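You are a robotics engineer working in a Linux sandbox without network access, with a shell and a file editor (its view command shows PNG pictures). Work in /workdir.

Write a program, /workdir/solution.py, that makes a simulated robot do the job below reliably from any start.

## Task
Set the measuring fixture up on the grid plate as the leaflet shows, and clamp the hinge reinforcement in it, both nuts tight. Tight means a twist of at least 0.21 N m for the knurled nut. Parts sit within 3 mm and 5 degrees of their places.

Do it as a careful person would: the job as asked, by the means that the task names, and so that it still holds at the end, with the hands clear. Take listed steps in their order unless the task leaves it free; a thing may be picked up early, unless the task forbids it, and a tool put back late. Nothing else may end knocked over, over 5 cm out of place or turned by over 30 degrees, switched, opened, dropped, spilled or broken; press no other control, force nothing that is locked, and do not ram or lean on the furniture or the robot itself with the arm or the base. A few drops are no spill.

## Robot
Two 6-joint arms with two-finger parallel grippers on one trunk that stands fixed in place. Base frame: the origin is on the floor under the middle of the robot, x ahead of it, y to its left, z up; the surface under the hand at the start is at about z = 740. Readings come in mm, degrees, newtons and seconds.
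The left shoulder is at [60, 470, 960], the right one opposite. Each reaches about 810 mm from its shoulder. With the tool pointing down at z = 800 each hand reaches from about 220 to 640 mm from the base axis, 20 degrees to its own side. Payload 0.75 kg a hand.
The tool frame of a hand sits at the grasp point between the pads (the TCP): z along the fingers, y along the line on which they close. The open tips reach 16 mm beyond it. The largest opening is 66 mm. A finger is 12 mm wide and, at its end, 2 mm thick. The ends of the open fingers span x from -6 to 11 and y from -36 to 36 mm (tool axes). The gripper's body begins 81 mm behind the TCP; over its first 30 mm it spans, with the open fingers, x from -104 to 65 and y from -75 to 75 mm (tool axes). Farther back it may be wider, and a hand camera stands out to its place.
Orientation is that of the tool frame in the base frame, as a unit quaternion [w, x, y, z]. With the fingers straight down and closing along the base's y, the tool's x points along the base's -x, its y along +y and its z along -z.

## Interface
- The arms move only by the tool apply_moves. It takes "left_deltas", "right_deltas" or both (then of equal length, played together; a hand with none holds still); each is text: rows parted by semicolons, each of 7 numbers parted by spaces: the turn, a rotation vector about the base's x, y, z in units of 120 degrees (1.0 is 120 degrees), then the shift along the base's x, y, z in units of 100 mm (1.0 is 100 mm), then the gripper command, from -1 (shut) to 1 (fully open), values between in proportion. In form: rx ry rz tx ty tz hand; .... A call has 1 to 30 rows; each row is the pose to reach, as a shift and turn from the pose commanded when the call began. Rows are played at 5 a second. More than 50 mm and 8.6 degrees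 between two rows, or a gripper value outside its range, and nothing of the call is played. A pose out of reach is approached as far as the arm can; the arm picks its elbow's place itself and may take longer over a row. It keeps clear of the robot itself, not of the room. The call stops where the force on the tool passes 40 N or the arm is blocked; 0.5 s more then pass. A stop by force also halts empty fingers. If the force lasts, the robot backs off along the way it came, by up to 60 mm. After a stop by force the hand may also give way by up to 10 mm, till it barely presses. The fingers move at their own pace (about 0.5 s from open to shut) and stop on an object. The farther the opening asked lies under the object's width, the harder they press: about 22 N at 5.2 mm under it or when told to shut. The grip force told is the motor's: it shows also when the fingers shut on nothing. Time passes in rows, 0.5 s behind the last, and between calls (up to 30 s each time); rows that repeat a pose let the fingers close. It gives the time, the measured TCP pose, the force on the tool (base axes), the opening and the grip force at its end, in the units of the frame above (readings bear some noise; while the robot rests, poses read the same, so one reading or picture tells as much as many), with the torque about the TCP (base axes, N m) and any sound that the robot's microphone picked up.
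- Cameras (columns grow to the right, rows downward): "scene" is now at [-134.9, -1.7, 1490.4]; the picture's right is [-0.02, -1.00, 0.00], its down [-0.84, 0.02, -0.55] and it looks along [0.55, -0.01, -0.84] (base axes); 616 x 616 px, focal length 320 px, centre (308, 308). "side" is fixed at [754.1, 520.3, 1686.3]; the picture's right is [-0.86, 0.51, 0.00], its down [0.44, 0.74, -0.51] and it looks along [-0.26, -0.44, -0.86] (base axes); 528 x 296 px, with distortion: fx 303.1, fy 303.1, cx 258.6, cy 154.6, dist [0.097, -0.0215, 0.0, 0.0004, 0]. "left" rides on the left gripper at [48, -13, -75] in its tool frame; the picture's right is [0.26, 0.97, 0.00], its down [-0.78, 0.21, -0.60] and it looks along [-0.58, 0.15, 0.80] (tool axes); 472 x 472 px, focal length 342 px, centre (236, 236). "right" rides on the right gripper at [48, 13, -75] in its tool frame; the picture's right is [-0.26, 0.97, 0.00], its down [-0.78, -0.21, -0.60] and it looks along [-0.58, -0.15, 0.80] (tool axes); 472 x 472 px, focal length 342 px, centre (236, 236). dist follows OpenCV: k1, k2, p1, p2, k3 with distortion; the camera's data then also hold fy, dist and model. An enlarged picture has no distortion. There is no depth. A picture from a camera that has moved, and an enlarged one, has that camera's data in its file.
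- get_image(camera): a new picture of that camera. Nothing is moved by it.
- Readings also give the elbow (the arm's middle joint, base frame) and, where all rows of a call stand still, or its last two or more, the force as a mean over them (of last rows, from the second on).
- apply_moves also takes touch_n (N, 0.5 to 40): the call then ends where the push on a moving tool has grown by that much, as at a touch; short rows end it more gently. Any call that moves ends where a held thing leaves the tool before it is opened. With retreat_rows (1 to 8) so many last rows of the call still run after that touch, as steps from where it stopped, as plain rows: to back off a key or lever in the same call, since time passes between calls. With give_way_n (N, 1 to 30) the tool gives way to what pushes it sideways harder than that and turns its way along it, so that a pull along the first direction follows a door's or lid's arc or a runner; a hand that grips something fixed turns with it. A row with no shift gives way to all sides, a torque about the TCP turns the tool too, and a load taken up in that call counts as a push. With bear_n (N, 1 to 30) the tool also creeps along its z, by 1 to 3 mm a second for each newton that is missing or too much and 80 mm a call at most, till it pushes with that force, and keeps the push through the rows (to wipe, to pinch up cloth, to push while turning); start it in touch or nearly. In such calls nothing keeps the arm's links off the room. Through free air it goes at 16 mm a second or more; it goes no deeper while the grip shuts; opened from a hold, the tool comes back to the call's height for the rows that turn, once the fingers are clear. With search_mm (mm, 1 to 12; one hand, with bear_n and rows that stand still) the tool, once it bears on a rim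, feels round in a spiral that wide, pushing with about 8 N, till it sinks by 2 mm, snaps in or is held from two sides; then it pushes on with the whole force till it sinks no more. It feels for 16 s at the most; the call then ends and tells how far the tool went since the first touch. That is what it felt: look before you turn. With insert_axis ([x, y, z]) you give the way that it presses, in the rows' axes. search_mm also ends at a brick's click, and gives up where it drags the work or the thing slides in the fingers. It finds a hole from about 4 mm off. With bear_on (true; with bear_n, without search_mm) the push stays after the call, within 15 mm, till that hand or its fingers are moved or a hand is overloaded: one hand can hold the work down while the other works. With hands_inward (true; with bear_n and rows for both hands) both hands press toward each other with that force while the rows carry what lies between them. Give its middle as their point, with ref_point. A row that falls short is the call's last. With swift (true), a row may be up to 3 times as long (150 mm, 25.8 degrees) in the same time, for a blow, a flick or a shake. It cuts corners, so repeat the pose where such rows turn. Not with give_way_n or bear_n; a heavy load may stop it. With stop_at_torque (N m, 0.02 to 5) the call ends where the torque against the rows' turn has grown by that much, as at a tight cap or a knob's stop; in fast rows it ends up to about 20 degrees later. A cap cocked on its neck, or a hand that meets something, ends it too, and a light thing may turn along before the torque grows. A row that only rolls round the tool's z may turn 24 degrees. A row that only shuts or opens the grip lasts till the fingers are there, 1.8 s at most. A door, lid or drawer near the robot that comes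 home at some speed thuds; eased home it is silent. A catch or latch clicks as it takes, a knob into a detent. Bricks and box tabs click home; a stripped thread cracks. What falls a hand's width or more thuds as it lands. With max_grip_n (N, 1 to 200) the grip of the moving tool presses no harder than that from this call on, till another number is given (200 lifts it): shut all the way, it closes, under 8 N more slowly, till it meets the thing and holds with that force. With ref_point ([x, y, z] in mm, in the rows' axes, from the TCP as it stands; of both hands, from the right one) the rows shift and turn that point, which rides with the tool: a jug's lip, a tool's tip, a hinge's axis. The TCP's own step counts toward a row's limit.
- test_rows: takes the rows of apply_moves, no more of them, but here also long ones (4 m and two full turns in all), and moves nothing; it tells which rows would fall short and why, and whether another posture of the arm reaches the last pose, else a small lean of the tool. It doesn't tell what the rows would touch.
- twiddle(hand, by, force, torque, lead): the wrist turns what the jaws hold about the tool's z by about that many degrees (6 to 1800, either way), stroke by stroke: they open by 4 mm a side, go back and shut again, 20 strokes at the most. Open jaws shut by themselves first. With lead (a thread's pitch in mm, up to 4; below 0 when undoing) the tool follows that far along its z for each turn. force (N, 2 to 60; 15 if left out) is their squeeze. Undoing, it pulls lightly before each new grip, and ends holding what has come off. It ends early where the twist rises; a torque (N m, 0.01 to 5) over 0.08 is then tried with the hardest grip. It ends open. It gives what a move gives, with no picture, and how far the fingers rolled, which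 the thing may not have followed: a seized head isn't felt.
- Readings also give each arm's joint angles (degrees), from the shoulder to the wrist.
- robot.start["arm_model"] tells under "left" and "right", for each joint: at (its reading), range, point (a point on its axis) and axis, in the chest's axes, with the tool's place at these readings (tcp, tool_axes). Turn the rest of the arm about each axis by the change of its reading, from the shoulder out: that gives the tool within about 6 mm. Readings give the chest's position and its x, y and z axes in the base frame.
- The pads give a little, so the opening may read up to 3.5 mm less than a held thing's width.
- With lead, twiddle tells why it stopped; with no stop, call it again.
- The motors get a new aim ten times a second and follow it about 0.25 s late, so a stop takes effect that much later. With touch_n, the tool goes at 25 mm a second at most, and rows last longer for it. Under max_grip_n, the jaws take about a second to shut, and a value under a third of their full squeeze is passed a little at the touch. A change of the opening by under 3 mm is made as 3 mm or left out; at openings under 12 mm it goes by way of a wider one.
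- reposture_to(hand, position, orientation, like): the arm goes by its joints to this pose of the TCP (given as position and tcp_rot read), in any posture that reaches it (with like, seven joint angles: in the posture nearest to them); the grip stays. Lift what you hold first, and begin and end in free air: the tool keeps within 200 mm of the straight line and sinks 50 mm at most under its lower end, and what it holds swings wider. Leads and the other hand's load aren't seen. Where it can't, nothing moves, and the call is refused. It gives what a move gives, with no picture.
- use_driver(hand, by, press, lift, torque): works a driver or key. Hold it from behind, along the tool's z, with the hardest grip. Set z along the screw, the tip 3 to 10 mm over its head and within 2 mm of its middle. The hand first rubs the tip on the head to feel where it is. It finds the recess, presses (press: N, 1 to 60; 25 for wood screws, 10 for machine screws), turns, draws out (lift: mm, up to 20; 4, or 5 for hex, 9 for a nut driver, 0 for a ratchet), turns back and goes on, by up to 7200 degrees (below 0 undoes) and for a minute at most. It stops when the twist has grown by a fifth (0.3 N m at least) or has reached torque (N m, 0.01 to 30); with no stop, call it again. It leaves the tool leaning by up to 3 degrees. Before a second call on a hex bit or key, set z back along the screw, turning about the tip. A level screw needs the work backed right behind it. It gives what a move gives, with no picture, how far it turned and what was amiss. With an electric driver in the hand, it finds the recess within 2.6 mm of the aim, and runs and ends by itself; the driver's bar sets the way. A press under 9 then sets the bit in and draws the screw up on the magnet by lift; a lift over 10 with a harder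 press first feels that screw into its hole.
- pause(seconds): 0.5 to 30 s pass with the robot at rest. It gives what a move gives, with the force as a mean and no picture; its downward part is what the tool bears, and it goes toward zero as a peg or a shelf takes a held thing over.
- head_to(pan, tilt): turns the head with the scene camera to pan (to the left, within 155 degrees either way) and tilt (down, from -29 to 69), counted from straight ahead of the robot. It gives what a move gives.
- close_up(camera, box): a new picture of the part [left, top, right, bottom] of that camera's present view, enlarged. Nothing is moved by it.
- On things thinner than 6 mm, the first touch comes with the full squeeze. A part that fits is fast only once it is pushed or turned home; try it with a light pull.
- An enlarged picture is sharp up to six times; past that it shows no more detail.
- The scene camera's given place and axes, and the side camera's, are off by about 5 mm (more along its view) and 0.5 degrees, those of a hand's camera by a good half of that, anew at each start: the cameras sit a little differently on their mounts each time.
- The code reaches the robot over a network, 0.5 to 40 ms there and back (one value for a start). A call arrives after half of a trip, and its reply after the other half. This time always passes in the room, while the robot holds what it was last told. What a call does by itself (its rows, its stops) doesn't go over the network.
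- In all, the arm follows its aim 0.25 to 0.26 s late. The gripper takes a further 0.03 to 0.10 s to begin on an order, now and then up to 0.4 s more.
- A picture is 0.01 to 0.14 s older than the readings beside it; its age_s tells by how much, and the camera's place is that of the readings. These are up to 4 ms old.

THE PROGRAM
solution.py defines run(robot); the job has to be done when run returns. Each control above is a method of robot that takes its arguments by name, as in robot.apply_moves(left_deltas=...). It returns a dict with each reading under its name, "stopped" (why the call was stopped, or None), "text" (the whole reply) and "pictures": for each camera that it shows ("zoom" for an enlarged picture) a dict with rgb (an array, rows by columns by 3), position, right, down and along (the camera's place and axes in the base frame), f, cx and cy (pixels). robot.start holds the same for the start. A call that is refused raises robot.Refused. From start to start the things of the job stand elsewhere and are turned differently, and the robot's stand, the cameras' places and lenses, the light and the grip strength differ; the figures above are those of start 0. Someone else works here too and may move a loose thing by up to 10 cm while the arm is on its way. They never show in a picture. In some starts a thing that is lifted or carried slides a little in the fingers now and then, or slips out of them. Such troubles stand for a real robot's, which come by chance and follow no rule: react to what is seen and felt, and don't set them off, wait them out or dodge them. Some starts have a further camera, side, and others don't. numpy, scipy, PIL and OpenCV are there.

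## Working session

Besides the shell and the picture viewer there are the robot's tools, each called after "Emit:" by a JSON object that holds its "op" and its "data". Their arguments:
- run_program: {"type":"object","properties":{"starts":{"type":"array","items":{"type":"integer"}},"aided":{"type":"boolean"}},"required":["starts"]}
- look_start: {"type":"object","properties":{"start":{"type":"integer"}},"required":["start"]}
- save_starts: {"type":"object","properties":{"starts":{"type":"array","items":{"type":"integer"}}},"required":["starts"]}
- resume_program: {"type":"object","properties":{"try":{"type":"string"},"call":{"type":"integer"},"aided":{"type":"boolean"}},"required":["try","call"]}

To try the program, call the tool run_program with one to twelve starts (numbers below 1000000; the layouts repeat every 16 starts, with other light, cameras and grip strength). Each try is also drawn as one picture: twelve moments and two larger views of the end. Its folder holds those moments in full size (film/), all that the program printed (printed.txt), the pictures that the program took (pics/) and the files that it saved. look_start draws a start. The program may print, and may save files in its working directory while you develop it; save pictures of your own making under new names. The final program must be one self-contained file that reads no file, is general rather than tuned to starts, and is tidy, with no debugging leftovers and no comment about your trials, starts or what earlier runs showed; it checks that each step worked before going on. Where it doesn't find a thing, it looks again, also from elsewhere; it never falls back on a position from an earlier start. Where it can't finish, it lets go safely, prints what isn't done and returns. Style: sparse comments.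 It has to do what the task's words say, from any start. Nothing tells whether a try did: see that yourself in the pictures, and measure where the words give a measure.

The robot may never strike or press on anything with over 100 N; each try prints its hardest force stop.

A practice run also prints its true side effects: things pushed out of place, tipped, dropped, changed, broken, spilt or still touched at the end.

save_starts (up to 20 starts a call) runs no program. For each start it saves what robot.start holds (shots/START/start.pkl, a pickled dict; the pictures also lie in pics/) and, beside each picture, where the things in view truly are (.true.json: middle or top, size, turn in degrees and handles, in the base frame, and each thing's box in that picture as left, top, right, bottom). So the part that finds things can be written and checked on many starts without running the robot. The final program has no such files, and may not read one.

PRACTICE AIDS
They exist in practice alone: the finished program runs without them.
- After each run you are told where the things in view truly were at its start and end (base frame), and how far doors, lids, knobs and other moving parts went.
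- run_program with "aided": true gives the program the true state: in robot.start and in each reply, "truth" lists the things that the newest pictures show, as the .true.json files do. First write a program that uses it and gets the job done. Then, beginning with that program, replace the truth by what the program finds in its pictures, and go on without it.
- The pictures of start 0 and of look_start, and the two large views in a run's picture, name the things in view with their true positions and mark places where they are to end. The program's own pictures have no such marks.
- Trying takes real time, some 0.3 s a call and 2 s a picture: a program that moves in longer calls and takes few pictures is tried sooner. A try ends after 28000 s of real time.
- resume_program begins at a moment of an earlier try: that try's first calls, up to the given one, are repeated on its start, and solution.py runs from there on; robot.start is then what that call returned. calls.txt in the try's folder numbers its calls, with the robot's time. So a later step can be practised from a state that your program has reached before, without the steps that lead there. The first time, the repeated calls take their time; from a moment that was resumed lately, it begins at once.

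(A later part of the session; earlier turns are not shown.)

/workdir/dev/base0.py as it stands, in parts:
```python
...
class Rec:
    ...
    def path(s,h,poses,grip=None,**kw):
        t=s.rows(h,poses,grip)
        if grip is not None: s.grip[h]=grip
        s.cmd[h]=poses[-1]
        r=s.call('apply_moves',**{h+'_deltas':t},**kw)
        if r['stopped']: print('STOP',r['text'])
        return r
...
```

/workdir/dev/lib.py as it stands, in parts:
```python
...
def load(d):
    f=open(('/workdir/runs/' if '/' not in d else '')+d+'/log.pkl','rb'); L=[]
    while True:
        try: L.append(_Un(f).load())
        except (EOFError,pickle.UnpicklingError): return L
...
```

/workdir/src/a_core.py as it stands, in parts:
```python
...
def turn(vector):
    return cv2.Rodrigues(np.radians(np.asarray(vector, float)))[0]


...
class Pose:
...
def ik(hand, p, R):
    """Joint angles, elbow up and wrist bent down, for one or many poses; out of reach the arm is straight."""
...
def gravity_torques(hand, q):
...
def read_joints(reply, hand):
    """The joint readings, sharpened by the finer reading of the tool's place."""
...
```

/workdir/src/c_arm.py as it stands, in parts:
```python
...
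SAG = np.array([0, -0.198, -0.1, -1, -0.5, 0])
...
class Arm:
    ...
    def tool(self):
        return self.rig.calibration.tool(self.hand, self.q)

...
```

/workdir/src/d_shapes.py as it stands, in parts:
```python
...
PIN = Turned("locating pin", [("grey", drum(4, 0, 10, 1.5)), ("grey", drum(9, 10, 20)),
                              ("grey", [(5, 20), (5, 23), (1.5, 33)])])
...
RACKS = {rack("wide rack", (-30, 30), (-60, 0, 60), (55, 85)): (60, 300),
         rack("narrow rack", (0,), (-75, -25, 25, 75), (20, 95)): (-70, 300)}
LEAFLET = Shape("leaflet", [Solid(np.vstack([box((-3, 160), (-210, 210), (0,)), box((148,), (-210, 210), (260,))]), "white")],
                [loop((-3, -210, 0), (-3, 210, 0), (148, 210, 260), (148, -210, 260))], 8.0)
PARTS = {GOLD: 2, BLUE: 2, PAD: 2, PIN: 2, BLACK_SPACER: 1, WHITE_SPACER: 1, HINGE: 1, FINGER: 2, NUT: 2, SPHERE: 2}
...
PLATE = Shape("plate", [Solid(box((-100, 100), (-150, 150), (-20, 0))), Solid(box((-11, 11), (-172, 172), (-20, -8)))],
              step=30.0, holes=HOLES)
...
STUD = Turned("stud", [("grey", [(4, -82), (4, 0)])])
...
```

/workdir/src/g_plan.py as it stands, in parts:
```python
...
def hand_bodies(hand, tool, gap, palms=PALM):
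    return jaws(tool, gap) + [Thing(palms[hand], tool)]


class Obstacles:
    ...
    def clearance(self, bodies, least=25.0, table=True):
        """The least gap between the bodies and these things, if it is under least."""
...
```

Emit:
{"op": "run_program", "data": {"starts": [30,31,16,28,3,5,6,8]}}

```text
start 30: the program ran to its end; ended at 2007 s after 1564 calls; force stops 1, the hardest at 40 N; side effects: none; picture: runs/027_start30/film.png
truly, at the start (base frame, mm): short gold column middle [389.0, 71.0, 762.0], turned -16.0 degrees; locating pin middle [626.0, 363.0, 757.0], turned 68.0 degrees; short gold column middle [370.0, -23.0, 762.0], turned -18.0 degrees; rest pad middle [482.0, 368.0, 750.0], turned -165.0 degrees; tall blue column middle [737.0, 171.0, 772.0], turned 93.0 degrees; locating pin middle [506.0, -5.0, 766.0], turned -172.0 degrees; tall blue column middle [637.0, 98.0, 772.0], turned -27.0 degrees; rest pad middle [395.0, -170.0, 750.0], turned 34.0 degrees; reference sphere middle [760.0, 218.0, 776.0], turned 102.0 degrees; reference sphere middle [403.0, 294.0, 776.0], turned -69.0 degrees; hinge reinforcement middle [671.0, -448.0, 755.0], turned 62.0 degrees; short black spacer middle [628.0, -284.0, 761.0], turned 110.0 degrees; clamp finger middle [445.0, -381.0, 745.0], turned -135.0 degrees; long white spacer middle [401.0, -126.0, 771.0], turned 61.0 degrees; clamp finger middle [542.0, -347.0, 745.0], turned -145.0 degrees; knurled nut middle [303.0, -139.0, 748.0], turned -90.0 degrees
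truly, at the end (base frame, mm): short gold column middle [555.0, -5.0, 768.0], turned -14.0 degrees; locating pin middle [505.0, -5.0, 796.0], turned 0.0 degrees; short gold column middle [505.0, -5.0, 768.0], turned -56.0 degrees; rest pad middle [555.0, -4.0, 790.0], turned -94.0 degrees; tall blue column middle [505.0, -155.0, 778.0], turned 42.0 degrees; locating pin middle [505.0, -155.0, 816.0], turned -152.0 degrees; tall blue column middle [555.0, -155.0, 778.0], turned -93.0 degrees; rest pad middle [555.0, -155.0, 810.0], turned -166.0 degrees; reference sphere middle [760.0, 218.0, 776.0], turned 102.0 degrees; reference sphere middle [403.0, 294.0, 776.0], turned -69.0 degrees; hinge reinforcement middle [530.0, -81.0, 815.0], turned -90.0 degrees; short black spacer middle [605.0, -5.0, 781.0], turned 78.0 degrees; clamp finger middle [581.0, -155.0, 827.0], turned -90.0 degrees; long white spacer middle [605.0, -156.0, 791.0], turned 122.0 degrees; clamp finger middle [582.0, -5.0, 807.0], turned -91.0 degrees; knurled nut middle [605.0, -5.0, 820.0], turned 134.0 degrees
solution.py:767: RuntimeWarning: divide by zero encountered in scalar divide
  cosine = (r0 + (r1 - r0) * (eye[2] - z0) / (z1 - z0)) / np.hypot(eye[0], eye[1])
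Not done: the right knurled nut is not in its place.
Not done: the left reference sphere is not in its place.
Not done: the right reference sphere is not in its place.
The last trouble: no way was found to take the knurled nut.

start 31: the program ran to its end; ended at 1571 s after 1109 calls; force stops 0; side effects: none; picture: runs/027_start31/film.png
truly, at the start (base frame, mm): short gold column middle [289.0, 102.0, 762.0], turned -33.0 degrees; locating pin middle [389.0, 105.0, 757.0], turned -80.0 degrees; short gold column middle [378.0, 15.0, 762.0], turned 59.0 degrees; rest pad middle [676.0, 204.0, 750.0], turned -110.0 degrees; tall blue column middle [620.0, 310.0, 772.0], turned -5.0 degrees; locating pin middle [350.0, -29.0, 757.0], turned 70.0 degrees; tall blue column middle [503.0, 314.0, 772.0], turned 86.0 degrees; rest pad middle [584.0, 57.0, 750.0], turned -65.0 degrees; reference sphere middle [312.0, 258.0, 776.0], turned -92.0 degrees; reference sphere middle [478.0, 43.0, 776.0], turned 178.0 degrees; hinge reinforcement middle [669.0, -484.0, 755.0], turned -66.0 degrees; short black spacer middle [333.0, -564.0, 761.0], turned 160.0 degrees; clamp finger middle [460.0, -344.0, 745.0], turned -32.0 degrees; long white spacer middle [344.0, -156.0, 771.0], turned -40.0 degrees; clamp finger middle [325.0, -280.0, 745.0], turned 86.0 degrees; knurled nut middle [670.0, -299.0, 748.0], turned 85.0 degrees
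truly, at the end (base frame, mm): short gold column middle [555.0, -55.0, 768.0], turned -78.0 degrees; locating pin middle [505.0, -55.0, 796.0], turned -99.0 degrees; short gold column middle [505.0, -55.0, 768.0], turned 37.0 degrees; tall blue column middle [555.0, -205.0, 778.0], turned -79.0 degrees; locating pin middle [505.0, -205.0, 816.0], turned 86.0 degrees; tall blue column middle [505.0, -205.0, 778.0], turned 11.0 degrees; rest pad middle [555.0, -205.0, 810.0], turned -99.0 degrees; reference sphere middle [455.0, -5.0, 782.0], turned -53.0 degrees; reference sphere middle [455.0, -255.0, 782.0], turned -132.0 degrees; hinge reinforcement middle [530.0, -130.0, 815.0], turned -90.0 degrees; short black spacer middle [604.0, -55.0, 781.0], turned 20.0 degrees; clamp finger middle [582.0, -205.0, 827.0], turned -90.0 degrees; long white spacer middle [605.0, -204.0, 791.0], turned -61.0 degrees; clamp finger middle [582.0, -55.0, 807.0], turned -90.0 degrees; knurled nut middle [605.0, -205.0, 840.0], turned 126.0 degrees; knurled nut middle [605.0, -55.0, 820.0], turned 0.0 degrees
The fixture is set up and the hinge reinforcement is clamped.

start 16: the program ran to its end; ended at 1466 s after 941 calls; force stops 0; side effects: none; picture: runs/027_start16/film.png
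truly, at the start (base frame, mm): short gold column middle [726.0, 356.0, 762.0], turned 174.0 degrees; locating pin middle [376.0, 129.0, 757.0], turned -74.0 degrees; short gold column middle [688.0, 270.0, 762.0], turned 30.0 degrees; rest pad middle [588.0, 386.0, 750.0], turned 179.0 degrees; tall blue column middle [542.0, 160.0, 772.0], turned -159.0 degrees; locating pin middle [432.0, 390.0, 757.0], turned -25.0 degrees; tall blue column middle [518.0, 214.0, 772.0], turned -121.0 degrees; rest pad middle [413.0, 14.0, 750.0], turned 127.0 degrees; reference sphere middle [281.0, 222.0, 776.0], turned -102.0 degrees; reference sphere middle [278.0, 139.0, 776.0], turned -32.0 degrees; hinge reinforcement middle [580.0, -472.0, 755.0], turned 84.0 degrees; short black spacer middle [392.0, -200.0, 761.0], turned -140.0 degrees; clamp finger middle [463.0, -251.0, 745.0], turned 115.0 degrees; long white spacer middle [283.0, -97.0, 771.0], turned -120.0 degrees; clamp finger middle [721.0, -328.0, 745.0], turned -61.0 degrees; knurled nut middle [484.0, -372.0, 748.0], turned 100.0 degrees
truly, at the end (base frame, mm): short gold column middle [555.0, 45.0, 768.0], turned 146.0 degrees; locating pin middle [505.0, -105.0, 816.0], turned -75.0 degrees; short gold column middle [505.0, 45.0, 768.0], turned -12.0 degrees; rest pad middle [555.0, 45.0, 790.0], turned 173.0 degrees; tall blue column middle [555.0, -105.0, 778.0], turned 169.0 degrees; locating pin middle [505.0, 46.0, 796.0], turned -22.0 degrees; tall blue column middle [505.0, -105.0, 778.0], turned -56.0 degrees; rest pad middle [555.0, -105.0, 810.0], turned 125.0 degrees; reference sphere middle [281.0, 222.0, 776.0], turned -102.0 degrees; reference sphere middle [278.0, 139.0, 776.0],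 turned -32.0 degrees; hinge reinforcement middle [529.0, -29.0, 815.0], turned -90.0 degrees; short black spacer middle [605.0, 45.0, 781.0], turned -9.0 degrees; clamp finger middle [581.0, 45.0, 807.0], turned -88.0 degrees; long white spacer middle [606.0, -105.0, 791.0], turned 132.0 degrees; clamp finger middle [582.0, -105.0, 827.0], turned -90.0 degrees; knurled nut middle [484.0, -372.0, 748.0], turned 100.0 degrees
Not done: the left knurled nut is not tight.
Not done: the right knurled nut is not in its place.
Not done: the left reference sphere is not in its place.
Not done: the right reference sphere is not in its place.
The last trouble: the nut is not seen on its stud.

start 28: the program ran to its end; ended at 1190 s after 834 calls; force stops 0; side effects: none; picture: runs/027_start28/film.png
truly, at the start (base frame, mm): short gold column middle [743.0, 401.0, 762.0], turned -72.0 degrees; locating pin middle [423.0, 152.0, 757.0], turned 122.0 degrees; short gold column middle [371.0, 108.0, 751.0], turned -89.0 degrees; rest pad middle [497.0, 268.0, 750.0], turned 44.0 degrees; tall blue column middle [267.0, 183.0, 772.0], turned 84.0 degrees; locating pin middle [363.0, 46.0, 757.0], turned -116.0 degrees; tall blue column middle [576.0, 432.0, 772.0], turned 48.0 degrees; rest pad middle [397.0, 391.0, 750.0], turned -95.0 degrees; reference sphere middle [394.0, 342.0, 776.0], turned 12.0 degrees; reference sphere middle [670.0, 114.0, 776.0], turned -146.0 degrees; hinge reinforcement middle [631.0, -262.0, 755.0], turned 101.0 degrees; short black spacer middle [371.0, -186.0, 761.0], turned 23.0 degrees; clamp finger middle [314.0, -235.0, 745.0], turned -82.0 degrees; long white spacer middle [430.0, -311.0, 771.0], turned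 -163.0 degrees; clamp finger middle [561.0, -444.0, 745.0], turned 81.0 degrees; knurled nut middle [485.0, -302.0, 748.0], turned 158.0 degrees
truly, at the end (base frame, mm): short gold column middle [555.0, 45.0, 768.0], turned -78.0 degrees; locating pin middle [505.0, 45.0, 796.0], turned 163.0 degrees; short gold column middle [505.0, 45.0, 768.0], turned -170.0 degrees; rest pad middle [555.0, -105.0, 810.0], turned -17.0 degrees; tall blue column middle [555.0, -105.0, 778.0], turned -25.0 degrees; locating pin middle [505.0, -105.0, 816.0], turned -134.0 degrees; tall blue column middle [505.0, -105.0, 778.0], turned 91.0 degrees; rest pad middle [555.0, 45.0, 790.0], turned 56.0 degrees; reference sphere middle [394.0, 342.0, 776.0], turned 12.0 degrees; reference sphere middle [670.0, 114.0, 776.0], turned -146.0 degrees; hinge reinforcement middle [445.0, -442.0, 755.0], turned 50.0 degrees; short black spacer middle [605.0, 45.0, 781.0], turned 33.0 degrees; clamp finger middle [314.0, -235.0, 745.0], turned -82.0 degrees; long white spacer middle [605.0, -105.0, 791.0], turned -73.0 degrees; clamp finger middle [561.0, -444.0, 745.0], turned 81.0 degrees; knurled nut middle [485.0, -302.0, 748.0], turned 158.0 degrees
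solution.py:767: RuntimeWarning: divide by zero encountered in scalar divide
  cosine = (r0 + (r1 - r0) * (eye[2] - z0) / (z1 - z0)) / np.hypot(eye[0], eye[1])
Not done: the hinge reinforcement is not in its place.
Not done: the left clamp finger is not in its place.
Not done: the right clamp finger is not in its place.
Not done: the left knurled nut is not in its place.
Not done: the right knurled nut is not in its place.
Not done: the left reference sphere is not in its place.
Not done: the right reference sphere is not in its place.
The last trouble: the hinge reinforcement is not where it was.

start 3: the program ran to its end; ended at 555 s after 443 calls; force stops 0; side effects: none; picture: runs/027_start3/film.png
truly, at the start (base frame, mm): short gold column middle [388.0, 56.0, 762.0], turned -31.0 degrees; locating pin middle [679.0, 129.0, 757.0], turned 66.0 degrees; short gold column middle [519.0, 376.0, 762.0], turned 169.0 degrees; rest pad middle [398.0, 344.0, 750.0], turned 173.0 degrees; tall blue column middle [409.0, 150.0, 772.0], turned -136.0 degrees; locating pin middle [697.0, 175.0, 757.0], turned -11.0 degrees; tall blue column middle [653.0, 367.0, 772.0], turned -6.0 degrees; rest pad middle [668.0, 283.0, 750.0], turned 98.0 degrees; reference sphere middle [677.0, -38.0, 776.0], turned 75.0 degrees; reference sphere middle [271.0, 12.0, 776.0], turned 103.0 degrees; hinge reinforcement middle [677.0, -470.0, 755.0], turned 89.0 degrees; short black spacer middle [430.0, -269.0, 761.0], turned 119.0 degrees; clamp finger middle [463.0, -472.0, 745.0], turned -101.0 degrees; long white spacer middle [322.0, -170.0, 771.0], turned 18.0 degrees; clamp finger middle [483.0, -333.0, 745.0], turned -131.0 degrees; knurled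 nut middle [321.0, -85.0, 748.0], turned 165.0 degrees
truly, at the end (base frame, mm): short gold column middle [505.0, -5.0, 768.0], turned -41.0 degrees; locating pin middle [505.0, -5.0, 796.0], turned 57.0 degrees; short gold column middle [555.0, -5.0, 768.0], turned -121.0 degrees; rest pad middle [555.0, -5.0, 790.0], turned -48.0 degrees; tall blue column middle [555.0, -155.0, 778.0], turned 135.0 degrees; locating pin middle [726.0, 93.0, 749.0], turned 21.0 degrees; tall blue column middle [505.0, -155.0, 778.0], turned -56.0 degrees; rest pad middle [555.0, -155.0, 810.0], turned 39.0 degrees; reference sphere middle [677.0, -38.0, 776.0], turned 75.0 degrees; reference sphere middle [271.0, 12.0, 776.0], turned 103.0 degrees; hinge reinforcement middle [677.0, -470.0, 755.0], turned 89.0 degrees; short black spacer middle [430.0, -269.0, 761.0], turned 119.0 degrees; clamp finger middle [463.0, -472.0, 745.0], turned -101.0 degrees; long white spacer middle [322.0, -170.0, 771.0], turned 18.0 degrees; clamp finger middle [483.0, -333.0, 745.0], turned -131.0 degrees; knurled nut middle [321.0, -85.0, 748.0], turned 165.0 degrees
Not done: the right locating pin is not in its place.
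Not done: the left black spacer is not in its place.
Not done: the right white spacer is not in its place.
Not done: the hinge reinforcement is not in its place.
Not done: the left clamp finger is not in its place.
Not done: the right clamp finger is not in its place.
Not done: the left knurled nut is not in its place.
Not done: the right knurled nut is not in its place.
Not done: the left reference sphere is not in its place.
Not done: the right reference sphere is not in its place.
The last trouble: no way was found to take the locating pin.

start 5: the program ran to its end; ended at 2195 s after 1537 calls; force stops 0; side effects: none; picture: runs/027_start5/film.png
truly, at the start (base frame, mm): short gold column middle [418.0, 409.0, 762.0], turned 129.0 degrees; locating pin middle [503.0, 372.0, 757.0], turned -22.0 degrees; short gold column middle [523.0, 318.0, 762.0], turned -23.0 degrees; rest pad middle [504.0, 182.0, 750.0], turned -174.0 degrees; tall blue column middle [703.0, 171.0, 772.0], turned 22.0 degrees; locating pin middle [656.0, 122.0, 757.0], turned 26.0 degrees; tall blue column middle [400.0, 251.0, 772.0], turned -44.0 degrees; rest pad middle [719.0, 328.0, 750.0], turned 20.0 degrees; reference sphere middle [375.0, 82.0, 776.0], turned 55.0 degrees; reference sphere middle [632.0, 377.0, 776.0], turned -19.0 degrees; hinge reinforcement middle [630.0, -307.0, 755.0], turned -85.0 degrees; short black spacer middle [487.0, -381.0, 761.0], turned 51.0 degrees; clamp finger middle [287.0, -128.0, 745.0], turned 154.0 degrees; long white spacer middle [294.0, -313.0, 771.0], turned 116.0 degrees; clamp finger middle [502.0, -298.0, 745.0], turned 159.0 degrees; knurled nut middle [680.0, -501.0, 748.0], turned 52.0 degrees
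truly, at the end (base frame, mm): short gold column middle [555.0, 45.0, 768.0], turned -110.0 degrees; locating pin middle [504.0, 45.0, 796.0], turned -82.0 degrees; short gold column middle [505.0, 45.0, 768.0], turned -33.0 degrees; rest pad middle [555.0, -105.0, 810.0], turned -163.0 degrees; tall blue column middle [555.0, -105.0, 778.0], turned -11.0 degrees; locating pin middle [505.0, -105.0, 816.0], turned -14.0 degrees; tall blue column middle [505.0, -105.0, 778.0], turned 77.0 degrees; rest pad middle [555.0, 46.0, 790.0], turned -8.0 degrees; reference sphere middle [375.0, 82.0, 776.0], turned 55.0 degrees; reference sphere middle [632.0, 377.0, 776.0], turned -19.0 degrees; hinge reinforcement middle [529.0, -31.0, 815.0], turned -90.0 degrees; short black spacer middle [604.0, 45.0, 781.0], turned 162.0 degrees; clamp finger middle [582.0, 46.0, 807.0], turned -91.0 degrees; long white spacer middle [606.0, -105.0, 791.0], turned -94.0 degrees; clamp finger middle [582.0, -106.0, 827.0], turned -89.0 degrees; knurled nut middle [680.0, -501.0, 748.0], turned 52.0 degrees
solution.py:767: RuntimeWarning: divide by zero encountered in scalar divide
  cosine = (r0 + (r1 - r0) * (eye[2] - z0) / (z1 - z0)) / np.hypot(eye[0], eye[1])
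Not done: the left knurled nut is not tight.
Not done: the right knurled nut is not in its place.
Not done: the left reference sphere is not in its place.
Not done: the right reference sphere is not in its place.
The last trouble: the nut is not seen on its stud.

start 6: the program ran to its end; ended at 558 s after 479 calls; force stops 0; side effects: none; picture: runs/027_start6/film.png
truly, at the start (base frame, mm): short gold column middle [512.0, 262.0, 762.0], turned -139.0 degrees; locating pin middle [502.0, 426.0, 757.0], turned 91.0 degrees; short gold column middle [333.0, 437.0, 762.0], turned -156.0 degrees; rest pad middle [358.0, 352.0, 750.0], turned 117.0 degrees; tall blue column middle [393.0, 452.0, 772.0], turned 66.0 degrees; locating pin middle [372.0, 303.0, 757.0], turned 155.0 degrees; tall blue column middle [706.0, 260.0, 772.0], turned -133.0 degrees; rest pad middle [678.0, 211.0, 750.0], turned -112.0 degrees; reference sphere middle [454.0, 552.0, 776.0], turned 34.0 degrees; reference sphere middle [463.0, 230.0, 776.0], turned -114.0 degrees; hinge reinforcement middle [659.0, -259.0, 755.0], turned 93.0 degrees; short black spacer middle [305.0, -225.0, 761.0], turned -102.0 degrees; clamp finger middle [524.0, -381.0, 745.0], turned 104.0 degrees; long white spacer middle [683.0, -108.0, 771.0], turned -105.0 degrees; clamp finger middle [337.0, -18.0, 745.0], turned 23.0 degrees; knurled nut middle [350.0, 85.0, 748.0], turned -45.0 degrees
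truly, at the end (base frame, mm): short gold column middle [505.0, 145.0, 768.0], turned -164.0 degrees; locating pin middle [502.0, 426.0, 757.0], turned 91.0 degrees; short gold column middle [555.0, 145.0, 768.0], turned -103.0 degrees; rest pad middle [555.0, 144.0, 790.0], turned 50.0 degrees; tall blue column middle [505.0, -5.0, 778.0], turned 116.0 degrees; locating pin middle [505.0, 145.0, 796.0], turned 146.0 degrees; tall blue column middle [555.0, -5.0, 778.0], turned -146.0 degrees; reference sphere middle [454.0, 552.0, 776.0], turned 34.0 degrees; reference sphere middle [463.0, 230.0, 776.0], turned -114.0 degrees; hinge reinforcement middle [659.0, -259.0, 755.0], turned 93.0 degrees; short black spacer middle [305.0, -225.0, 761.0], turned -102.0 degrees; clamp finger middle [524.0, -381.0, 745.0], turned 104.0 degrees; long white spacer middle [683.0, -108.0, 771.0], turned -105.0 degrees; clamp finger middle [337.0, -18.0, 745.0], turned 23.0 degrees; knurled nut middle [350.0, 85.0, 748.0], turned -45.0 degrees; knurled nut middle [516.0, -184.0, 748.0], turned 155.0 degrees
solution.py:767: RuntimeWarning: divide by zero encountered in scalar divide
  cosine = (r0 + (r1 - r0) * (eye[2] - z0) / (z1 - z0)) / np.hypot(eye[0], eye[1])
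Not done: the right locating pin is not in its place.
Not done: the left black spacer is not in its place.
Not done: the right white spacer is not in its place.
Not done: the hinge reinforcement is not in its place.
Not done: the left clamp finger is not in its place.
Not done: the right clamp finger is not in its place.
Not done: the left knurled nut is not in its place.
Not done: the right knurled nut is not in its place.
Not done: the left reference sphere is not in its place.
Not done: the right reference sphere is not in its place.
The last trouble: no way was found to take the locating pin.

start 8: the program ran to its end; ended at 2213 s after 1438 calls; force stops 8, the hardest at 40 N; side effects: none; picture: runs/027_start8/film.png
truly, at the start (base frame, mm): short gold column middle [354.0, 161.0, 762.0], turned 157.0 degrees; locating pin middle [417.0, 187.0, 757.0], turned -32.0 degrees; short gold column middle [398.0, 275.0, 762.0], turned -169.0 degrees; rest pad middle [439.0, 231.0, 750.0], turned -128.0 degrees; tall blue column middle [434.0, 505.0, 772.0], turned -84.0 degrees; locating pin middle [369.0, 74.0, 757.0], turned 124.0 degrees; tall blue column middle [715.0, 310.0, 772.0], turned 103.0 degrees; rest pad middle [397.0, -16.0, 750.0], turned 93.0 degrees; reference sphere middle [719.0, 361.0, 776.0], turned 116.0 degrees; reference sphere middle [536.0, 439.0, 776.0], turned 98.0 degrees; hinge reinforcement middle [598.0, -294.0, 755.0], turned -72.0 degrees; short black spacer middle [552.0, -103.0, 761.0], turned 166.0 degrees; clamp finger middle [330.0, -25.0, 745.0], turned 121.0 degrees; long white spacer middle [231.0, -236.0, 771.0], turned 13.0 degrees; clamp finger middle [318.0, -137.0, 745.0], turned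 173.0 degrees; knurled nut middle [401.0, -341.0, 748.0], turned -152.0 degrees
truly, at the end (base frame, mm): short gold column middle [505.0, 145.0, 768.0], turned 169.0 degrees; locating pin middle [505.0, 145.0, 796.0], turned -53.0 degrees; short gold column middle [555.0, 145.0, 768.0], turned 150.0 degrees; rest pad middle [555.0, 146.0, 790.0], turned -98.0 degrees; tall blue column middle [505.0, -5.0, 778.0], turned -63.0 degrees; locating pin middle [505.0, -5.0, 816.0], turned 114.0 degrees; tall blue column middle [555.0, -5.0, 778.0], turned 79.0 degrees; rest pad middle [555.0, -5.0, 810.0], turned -3.0 degrees; reference sphere middle [719.0, 361.0, 776.0], turned 116.0 degrees; reference sphere middle [536.0, 439.0, 776.0], turned 98.0 degrees; hinge reinforcement middle [531.0, 70.0, 815.0], turned -90.0 degrees; short black spacer middle [604.0, 145.0, 781.0], turned 154.0 degrees; clamp finger middle [582.0, 144.0, 807.0], turned -87.0 degrees; long white spacer middle [605.0, -5.0, 791.0], turned -156.0 degrees; clamp finger middle [583.0, 2.0, 827.0], turned -104.0 degrees; knurled nut middle [605.0, -5.0, 840.0], turned 46.0 degrees
solution.py:767: RuntimeWarning: divide by zero encountered in scalar divide
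  cosine = (r0 + (r1 - r0) * (eye[2] - z0) / (z1 - z0)) / np.hypot(eye[0], eye[1])
Not done: the right knurled nut is not tight.
Not done: the left reference sphere is not in its place.
Not done: the right reference sphere is not in its place.
The last trouble: the nut is not seen on its stud.
```

```bash
cd /workdir; for s in 30 31 16 28 3 5 6 8; do echo "--- $s"; grep -E "TROUBLE|STOP [^T]|SOUND|wide|gone|searched" runs/027_start$s/trace.txt | grep -v "torque" | cut -c1-110 | awk '{k=$0; sub(/^[0-9]+ [0-9]+s /,"",k); if(c[k]++<2) print}' | head -14; done
```

```text
--- 30
207 287s gone locating pin [305 50.0 756]
743 926s TROUBLE the hinge reinforcement is not where it was
758 937s gone clamp finger [545 -349 745]
761 960s searched hinge reinforcement [568 -440 753] 0.49 0.70
763 965s TROUBLE the hinge reinforcement is not where it was
778 974s gone clamp finger [545 -349 745]
781 996s searched hinge reinforcement [568 -441 754] 0.51 0.58
798 1025s wide 0.74 0.90 (0.35 2.52)
1114 1452s TROUBLE the nut is not seen on its stud
1199 1582s TROUBLE the nut is not seen on its stud
1229 1628s STOP stopped in row 3 (right hand): the force on the tool passed its limit at 40 N (the readings ar
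1285 1695s TROUBLE the knurled nut is not where it was
1303 1712s searched knurled nut [706 -176 747] 0.60 0.63
1308 1720s TROUBLE the knurled nut is not where it was
--- 31
226 303s wide 0.64 0.80 (0.67 1.36)
501 637s wide 0.58 0.65 (0.34 0.93)
916 1234s wide 0.58 0.73 (2.11 2.55)
--- 16
449 602s TROUBLE the hinge reinforcement is not where it was
640 898s TROUBLE the nut is not seen on its stud
652 920s TROUBLE the nut is not seen on its stud
--- 28
168 246s wide 0.68 0.74 (1.23 1.07)
222 303s wide 0.74 0.83 (0.56 0.58)
431 566s wide 0.57 0.70 (0.70 0.51)
457 605s wide 0.48 0.56 (1.36 0.32)
472 627s TROUBLE the hinge reinforcement is not where it was
490 649s searched hinge reinforcement [447 -440 755] 0.52 0.60
492 656s TROUBLE the hinge reinforcement is not where it was
510 680s searched hinge reinforcement [447 -440 755] 0.50 0.60
530 709s searched hinge reinforcement [447 -441 754] 0.51 0.64
550 740s searched hinge reinforcement [447 -441 755] 0.54 0.55
570 771s searched hinge reinforcement [447 -440 754] 0.50 0.66
590 804s searched hinge reinforcement [447 -440 755] 0.53 0.58
610 834s searched hinge reinforcement [447 -440 755] 0.52 0.57
630 865s searched hinge reinforcement [447 -440 754] 0.51 0.65
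--- 3
340 477s TROUBLE the locating pin is not where it was
386 534s TROUBLE no way was found to take the locating pin
389 534s TROUBLE no way was found to take the locating pin
--- 5
63 111s TROUBLE the gold column is not where it was
81 126s searched gold column [408 412 762] 0.66 0.65
83 128s TROUBLE the gold column is not where it was
101 143s searched gold column [408 412 762] 0.68 0.61
229 298s TROUBLE no clear way for the left hand
327 421s TROUBLE the rest pad is not where it was
679 874s TROUBLE the right hand cannot reach
681 876s wide 0.47 0.62 (0.93 2.18)
712 916s wide 0.50 0.62 (1.00 0.89)
770 999s TROUBLE the nut is not seen on its stud
872 1189s TROUBLE the nut is not seen on its stud
--- 6
106 163s wide 0.45 0.75 (4.69 0.50)
142 204s wide 0.66 0.76 (2.80 0.31)
189 256s TROUBLE the blue column is not where it was
209 277s searched blue column [394 454 772] 0.52 0.80
214 282s TROUBLE the blue column is not where it was
234 303s searched blue column [395 454 772] 0.61 0.78
259 328s searched blue column [395 454 772] 0.56 0.78
360 455s TROUBLE the locating pin is not where it was
378 470s searched locating pin [503 428 757] 0.37 0.81
380 478s TROUBLE the locating pin is not where it was
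422 523s TROUBLE no way was found to take the locating pin
425 523s TROUBLE no way was found to take the locating pin
--- 8
73 113s searched locating pin [451 181 769] 0.31 0.17
77 121s searched locating pin [415 188 757] 0.69 0.79
98 164s searched reference sphere [534 440 776] 0.51 0.72
214 303s TROUBLE the blue column is not where it was
233 324s searched blue column [433 505 771] 0.78 0.83
235 327s TROUBLE the blue column is not where it was
254 348s searched blue column [433 506 771] 0.79 0.84
279 373s searched blue column [433 506 771] 0.80 0.84
544 730s STOP stopped in row 5 (left hand): the held thing left the tool; the commanded pose is now the measur
544 730s TROUBLE the left arm was stopped on its way
560 741s gone clamp finger [329 -23.9 745]
719 963s wide 0.48 0.63 (0.81 0.86)
744 996s wide 0.63 0.77 (1.89 2.43)
971 1416s STOP stopped in row 4 (right hand): the force on the tool passed its limit at 40 N (the readings are
```

```bash
cd /workdir; cat dev/views.py; for p in 30:743 30:763 16:449 28:472 28:492 3:340 5:63 5:327 6:189 6:360 8:214 30:1285; do s=${p%:*}; n=${p#*:}; grep -E "^$n .*(look|nut )" runs/027_start$s/trace.txt | sed "s/^/$s: /" | cut -c1-100; done; cd dev; python3 views.py 027_start30:743,763,1285 027_start16:449 027_start28:472,492 027_start3:340 027_start5:63,327 027_start6:189,360 027_start8:214
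```

```text
"""views.py run:n,n,... ... : traced views with overlays -> tmp/a.png"""
from lib import *
ims=[]; size=int(os.environ.get('S',300))
for a in sys.argv[1:]:
    run,ns=a.split(':'); V=[l for l in load(run) if l[0]=='view']
    for n in ns.split(','):
        for l in V:
            if l[1].split()[0]==n:
                d=dict(l[2]); d['rgb']=cv2.imdecode(d.pop('jpg'),1); v=mkview(d)
                ims.append(label(overlay(v,[Thing(SH[s],p) for s,p in l[3]],size,flip=v.pose.R[2,1]>0),run[:3]+'_'+run[9:]+' '+' '.join(l[1].split()[::2][:2])))
save('a.png',grid(ims,min(len(ims),int(os.environ.get('C',4)))))
30: 743 926s look [-1.8 -0.2 -0.4] 0.51 0.31
30: 763 965s look [0.8 0.4 -0.6] -0.32 0.11
16: 449 602s look [-0.6 0.09 -0.2] 0.08 0.00
28: 472 627s look [-1.5 0.2 -0.4] -0.13 0.00
28: 492 656s look [0.4 0.04 -0.5] 0.29 0.00
3: 340 477s look [24.6 -28.3 -0.09] -0.09 0.03
5: 63 111s look [-0.3 0.3 -0.3] 0.67 0.34
5: 327 421s look [-8.1 0.3 -0.03] -0.01 0.00
6: 189 256s look [0.05 -0.2 0.3] -0.34 0.16
6: 360 455s look [-0.3 0.4 1.1] 0.31 0.34
8: 214 303s look [0.03 -0.3 0.4] 0.22 0.34
30: 1285 1695s look [-2.4 2.0 0.3] -1.08 0.12
30: 1285 1695s TROUBLE the knurled nut is not where it was
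```

View /workdir/tmp/a.png

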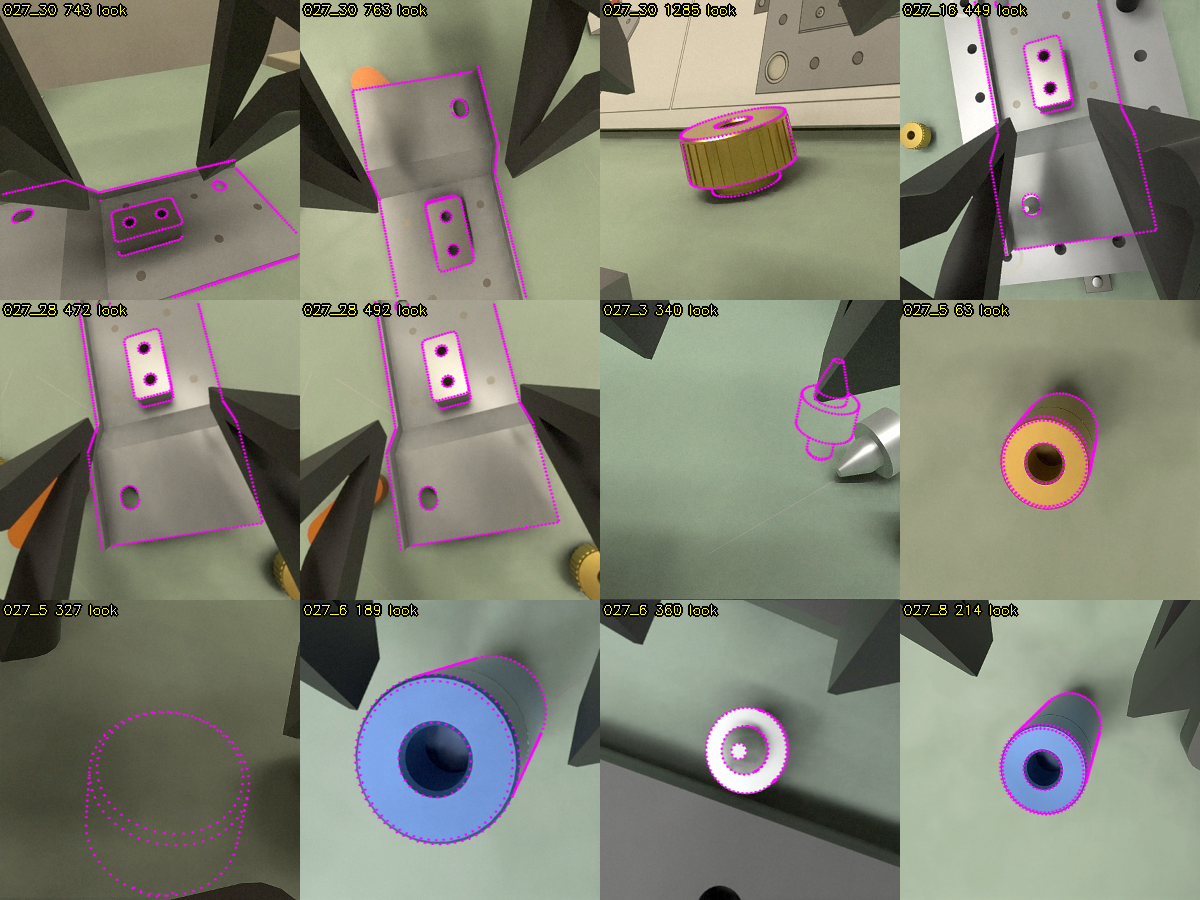

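```bash
cd /workdir; cat dev/tr.sh; dev/tr.sh 027_start3 300 390 '.' | grep -v settle | cut -c1-130 | head -24; echo; dev/tr.sh 027_start5 315 345 '.' | grep -v settle | cut -c1-130 | head; echo; dev/tr.sh 027_start8 520 570 '.' | grep -v settle | cut -c1-130 | head -12; echo;  dev/tr.sh 027_start8 960 1100 'STOP|nut|TROU|insp' | cut -c1-100 | head -20; cd dev; S=240 C=5 python3 views.py 027_start30:1114,1199 027_start16:640,652 027_start5:770,872 027_start3:325,327,329,331,332,333
```

```text
#!/bin/bash
# tr.sh run from to [grep]
grep -v ' ck ' /workdir/runs/$1/trace.txt | awk -v a=${2:-0} -v b=${3:-99999} '$1>=a && $1<=b' | grep -E "${4:-.}" | sed 's/ [0-9]*s / /; s/; the commanded.*//; s/stopped in row//; s/-\?0\.0[0-9]/0/g; s/\(\.[0-9]\)[0-9]\([] ]\|$\)/\1\2/g' | cut -c1-140
301 enter [0 0 0] [1.2 0 -4.3] 0.1 1.5
303 home [1.5 0 -0.2] 0.2 0 [-8.5 10.2 4.5]
306 look [1.1 -0.6 -0.1] -0.3 0.9
310 ===== rest pad 1.5 ((right 20)) 0
312 look [1.2 -0.6 -0.4] -0.2 0.9
315 look [0.1 0 -0.4] 0 0.9
319 grasp [7.2 -0.3 18.9] 16.6 33.1
322 in hand 0.8 [1.4 0 -0.9] [0 0 0]
324 in hand 0.8 [0 0 0] [0 0 0]
328 enter [0 0 0] [-0.2 0 -5.3] 0.1 0
331 home [-0.3 0.2 -0.8] 0.1 0.2 [2.2 2.0 6.0]
334 look [-0.8 0 -0.2] -0.8 0.8
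338 ===== locating pin 3.7 ((left 40)) 0
340 look [24.6 -28.3 0] 0 0
340 TROUBLE the locating pin is not where it was
344 inspect locating pin [0.9 -4.5 5.0] 0 0
356 found 1 0 ((locating pin [727 96.5 749] 90))
356 ===== locating pin 4.3 ((left 40)) 0
358 look [-0.3 -0.3 0] -0.1 0.7
361 look [0.3 0 -0.3] 0.2 0.7
367 grasp [1.8 -0.4 12.2] 16.3 32.8
370 in hand 0.7 [-0.2 0 -1.1] [-0.1 0.3 0]
372 in hand 0.7 [0.1 0 -0.2] [0 0.1 0]
376 enter [0 0 0] [0 0.2 -4.8] 0.2 0

315 home [0 0.7 0.3] 0.2 0.2 [1.5 -0.6 5.3]
318 look [0.7 0.4 0.5] -1.6 0.9
322 ===== rest pad 7.2 ((left 20) (right 20)) 0
324 look [0.5 0.2 -0.4] -1.0 0.9
327 look [-8.1 0.3 0] 0 0
327 TROUBLE the rest pad is not where it was
332 inspect rest pad [-3.3 -3.2 10.1] 0 0
344 found 1 0 ((rest pad [486 156 750] 0))
344 ===== rest pad 7.4 ((left 20) (right 20)) 0

520 in hand 0.7 [0 0 0] [0.2 0 0.1]
523 down [-2.1 -2.4 -1.2] 0.7 2.5
527 look [-1.5 -2.8 0] 0.9 0.7
531 ===== hinge reinforcement 2.9 ((left 25)) 0
533 look [-0.3 -0.3 -0.7] 0 0.8
536 look [0.5 -0.2 -1.1] 0 0.8
540 grasp [4.2 -6.3 5.8] 43.8 22.7
543 in hand 0.7 [-0.3 0.2 0.5] [-0.1 0 0.4]
544 STOP  5 (left hand): the held thing left the tool
544 TROUBLE the left arm was stopped on its way
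548 inspect hinge reinforcement [0 3.6 9.8] 0 0
560 gone clamp finger [329 -23.9 745]

971 STOP  4 (right hand): the force on the tool passed its limit at 40 N (the readings are from afte
1004 STOP  4 (right hand): the force on the tool passed its limit at 40 N (the readings are from aft
1013 STOP  3 (right hand): the force on the tool passed its limit at 40 N (the readings are from aft
1037 nut [0 0.4 5.4] 0.2
1037 TROUBLE the nut is not seen on its stud
1041 inspect knurled nut [3.2 2.3 -5.0] 1.0 0.6
1049 nut [-0.2 -0.1 2.9] 0.1
1049 TROUBLE the nut is not seen on its stud
1054 inspect knurled nut [1.1 0.6 -3.4] -0.7 0.6
1062 nut [0.2 0.5 5.6] 0.4
1072 STOP  4 (right hand): the force on the tool passed its limit at 40 N (the readings are from aft
```

View /workdir/tmp/a.png

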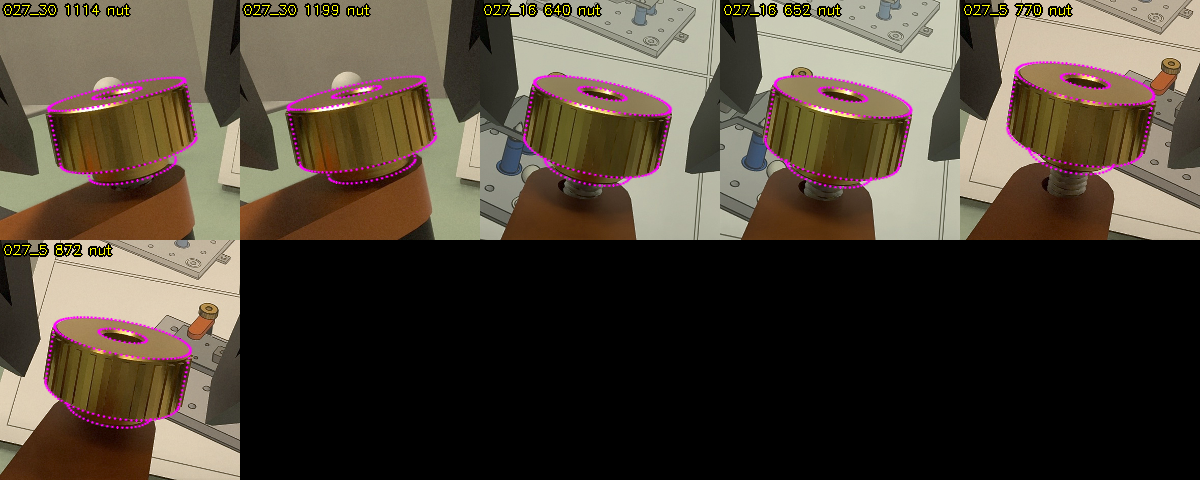

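```bash
cd /workdir; dev/tr.sh 027_start3 376 390 '.' | grep -v settle | head -6; echo; dev/tr.sh 027_start6 378 425 '.' | grep -v settle | head -20; echo; dev/tr.sh 027_start30 60 130 '=====|down|look' | head; dev/tr.sh 027_start30 1280 1400 '=====|TROU|look' | head -12; echo; dev/tr.sh 027_start8 915 1015 'STOP|nut|TROU|insp|strok|swing|pulled' | cut -c1-100 | head -24
```

```text
376 enter [0 0 0] [0 0.2 -4.8] 0.2 0
379 home [-0.2 0.1 -0.7] 0.2 0.4 [0.1 -0.4 5.3]
382 look [0 0.4 0.1] -0.5 0.8
386 TROUBLE no way was found to take the locating pin
389 TROUBLE no way was found to take the locating pin

378 searched locating pin [503 428 757] 0.3 0.8
378 ===== locating pin 2.2 ((left 20)) 0
380 look [-0.2 0 1.1] 0.4 0.2
380 TROUBLE the locating pin is not where it was
383 inspect locating pin [-3.8 2.0 0] -0.2 0
395 found 1 1 ((locating pin [526 -11.0 769] 90))
395 ===== locating pin 0.8 ((left 5)) 0
397 look [-0.2 0.2 0.2] 0.5 0.6
400 look [0 0.2 0.2] -0.5 0.6
404 grasp [2.1 0.3 10.1] 16.3 33.1
407 in hand 0.5 [0.9 0.2 1.0] [-1.0 1.1 0]
409 in hand 0.5 [0.1 0 -0.1] [0 0.2 0]
413 enter [0 0 0] [-0.2 0.2 -4.6] 0.1 0.8
415 home [-0.4 0 0.5] 0.1 0.5 [2.4 -2.2 5.3]
418 look [-0.3 -0.3 0.3] 0.2 0.7
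422 TROUBLE no way was found to take the locating pin
425 TROUBLE no way was found to take the locating pin

62 ===== shove knurled nut 9.5 white spacer [33.5 -58.0 0]
64 look [0.1 0 0.6] 0 0.6
67 look [-0.3 0 0.4] -0.6 0.5
86 down [0.7 -0.5 0.9] 0.1 1.5
90 look [1.1 2.6 0.3] 0.1 0.6
94 ===== gold column 2.1 ((right 35)) 0
96 look [-0.3 0 0.3] 0.3 0.8
99 look [-0.1 0 0.4] -0.4 0.8
1283 ===== knurled nut 7.2 ((right 60)) 0
1285 look [-2.4 2.0 0.3] -1.0 0.1
1285 TROUBLE the knurled nut is not where it was
1303 ===== knurled nut 8.7 ((right 55)) 0
1305 look [1.0 0.8 0] -0.8 0.4
1308 look [0.7 1.0 0] -0.2 0.1
1308 TROUBLE the knurled nut is not where it was
1327 ===== knurled nut 10.8 ((right 55)) 0
1329 look [2.4 2.3 -0.4] -0.3 0.4
1332 look [0.5 -0.1 -0.3] 0 0.2
1332 TROUBLE the knurled nut is not where it was
1351 ===== knurled nut 13.4 ((right 55)) 0

929 pulled [-4.1 -4.4 9.2] [-7.0 -6.7 -7.0]
940 pulled [-0.3 -1.0 -2.0] [-17.3 -17.9 -8.7]
949 inspect clamp finger [0.1 0.8 0.3] 0.4 0.9
949 strokes right 50 11
953 nut [0 0.4 7.9] 0.3
955 stroke [2.2 1.1 -1.7] 39.8 0.2 [-19.5 -22.7 4.2] 26.1 23.0
959 stroke [2.1 0.9 -1.6] 39.8 0.1 [-20.6 -22.5 4.5] 26.1 22.5
963 stroke [2.0 0.8 -2.1] 39.7 0.2 [-17.5 -20.6 3.0] 26.1 22.8
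967 stroke [2.4 0.9 -2.1] 40 0.1 [-16.0 -20.8 3.0] 26.1 23.6
971 STOP  4 (right hand): the force on the tool passed its limit at 40 N (the readings are from afte
971 stroke [1.9 2.0 -2.6] 20.6 0 [10.9 9.9 0.7] 26.1 23.0
976 stroke [0.1 0.5 0.7] 39.9 0.2 [-20.3 -22.9 4.8] 27.0 23.1
980 stroke [0 0.3 0.2] 39.8 0.2 [-17.9 -21.7 4.2] 26.1 23.0
984 stroke [0.4 0.3 1.0] 39.6 0.2 [-15.6 -19.6 2.3] 26.1 22.0
988 stroke [0.5 0.4 0.6] 39.7 0.2 [-15.4 -19.7 2.9] 26.1 22.8
992 stroke [0.1 0 0.9] 39.8 0.2 [-16.5 -19.5 2.1] 26.1 23.0
996 stroke [-0.6 0.2 0.7] 39.9 0.2 [-17.8 -21.5 3.2] 26.1 22.7
1000 stroke [0.5 0.2 1.4] 39.7 0.1 [-14.6 -19.8 2.8] 26.1 22.6
1004 STOP  4 (right hand): the force on the tool passed its limit at 40 N (the readings are from aft
1004 stroke [0 0.4 0.6] 20.3 0 [-1.9 -0.7 -2.0] 26.1 22.9
1009 stroke [0 0.2 0.5] 39.8 0.2 [-18.7 -21.8 3.8] 27.0 23.3
1013 STOP  3 (right hand): the force on the tool passed its limit at 40 N (the readings are from aft
1013 stroke [0.6 0.9 -0.2] 19.0 0 [-6.0 -3.8 -2.8] 26.1 23.2
```

```bash
cd /workdir/dev; cat > ck.py <<'E'
from lib import *
import lib
_SH={s.name:s for s in [*PARTS,*RACKS,PLATE,STUD,LEAFLET]}
class _Rk(pickle.Unpickler):
    def persistent_load(s,i): return {'shape':lambda:_SH[i[1]],'robot':lambda:None,'class':lambda:getattr(lib,i[1]),'rgb':lambda:None}[i[0]]()
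    def find_class(s,m,n):
        return getattr(lib,n) if hasattr(lib,n) and m in('solution','__main__','builtins_') else super().find_class(m,n)
def ck(run,n):
    f=max((int(os.path.basename(p)[2:-4]),p) for p in glob.glob('/workdir/runs/%s/ck*.pkl'%run) if int(os.path.basename(p)[2:-4])<=n)[1]
    return _Rk(open(f,'rb')).load()
E
cat > k3.py <<'E'
from ck import *
job=ck('027_start3',338); cell=job.cell
pins=[t for t in cell.things if t.shape is PIN]; print([p.pose.p for p in pins])
L=[l for l in load('027_start3') if l[0]=='apply_moves' and l[3]==339][0]
arm=cell.arms['left']; rows=np.array([[float(v) for v in r.split()] for r in L[1]['left_deltas'].split(';')])
for r in rows:
    pose=Pose(arm.aim.p+r[3:6]*100,turn(r[:3]*120)@arm.aim.R); q=ik('left',pose.p,pose.R); q=q-SAG*gravity_torques('left',q); t=cell.rig.calibration.tool('left',q)
    print(t.p.round(),'%.0f'%Obstacles(pins).clearance(hand_bodies('left',t,arm.gap),60,table=False),end=' | ')
print(cell.rig.calibration.tool('left',read_joints(L[2],'left')).p, arm.gap)
E
python3 k3.py; grep -n "33[89]\|340" ../runs/027_start3/calls.txt | head -5 | cut -c1-150; ls ../runs/027_start3/pics | sed -n '/^03[34]/p' | head -20
```

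```text
[array([696.85, 178.26, 740.  ]), array([679.06, 132.14, 740.  ])]
[ 265.  523. 1018.] 60 | [ 298.  522. 1017.] 60 | [ 331.  519. 1015.] 60 | [ 364.  513. 1010.] 60 | [ 397.  504. 1004.] 60 | [430. 492. 996.] 60 | [462. 477. 987.] 60 | [492. 460. 976.] 60 | [520. 439. 963.] 60 | [547. 417. 949.] 60 | [571. 392. 933.] 60 | [593. 365. 916.] 60 | [611. 336. 897.] 60 | [627. 306. 878.] 60 | [639. 274. 857.] 60 | [647. 242. 835.] 60 | [652. 210. 812.] 47 | [653. 193. 801.] 34 | [653. 193. 801.] 34 | [655.32 194.89 812.66] 29.9
232:232 338.4 s apply_moves
233:233 339.7 s apply_moves
234:234 340.6 s apply_moves
338:338 471.6 s close_up
339:339 476.7 s apply_moves
034_right.json
034_right.png
```

```bash
cd /workdir; dev/tr.sh 027_start8 1015 1500 'STOP|nut |TROU|insp|strokes' | cut -c1-60 | awk '{printf "%s | ", $0}' | sed 's/ (right hand): the force on the tool passed its limit[^|]*/ F/g; s/TROUBLE the nut is not seen on its stud/T/g; s/inspect knurled nut[^|]*|//g' | cut -c1-1100; echo; cd dev; S=200 C=6 python3 views.py 027_start8:$(./tr.sh 027_start8 700 1500 '^[0-9]+ [0-9]+s nut ' | awk '{printf "%s,",$1}' | cut -d, -f1-18)
```

```text
1037 nut [0 0.4 5.4] 0.2 | 1037 T | 1041  1045 strokes left 52.0 11 | 1049 nut [-0.2 -0.1 2.9] 0.1 | 1049 T | 1054  1058 strokes right 50 11 | 1062 nut [0.2 0.5 5.6] 0.4 | 1072 STOP  4 (right hand): the force on the tool passed its  | 1137 STOP  4 (right hand): the force on the tool passed its  | 1141 nut [0.1 0.4 3.2] 0.2 | 1141 T | 1145  1149 strokes left 52.0 11 | 1153 nut [0 -0.1 3.3] 0.4 | 1159 STOP  3 (left hand): the force on the tool passed its l | 1188 STOP  3 (left hand): the force on the tool passed its l | 1217 STOP  3 (left hand): the force on the tool passed its l | 1237 nut [0.6 -0.3 0.9] 0.2 | 1237 T | 1242  1256 inspect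 clamp finger [0.7 5.1 1.7] -9.7 0.4 | 1256 strokes right 50 11 | 1260 nut [0.2 0.6 0.6] 0.2 | 1260 T | 1264  1268 strokes left 52.0 11 | 1272 nut [-0.1 0 -1.7] 0.2 | 1272 T | 1277  1281 strokes right 50 11 | 1285 nut [0.1 0.5 0.7] 0.2 | 1285 T | 1289  1293 strokes left 52.0 11 | 1297 nut [0 0 -1.4] 0.1 | 1297 T | 1302  1306 strokes right 50 11 | 1310 nut [0 0.6 0.7] 0.3 | 1310 T | 1314  1318 strokes left 52.0 11 | 1322 nut [0 0 -1.6] 0.1 | 1322 T | 13
```

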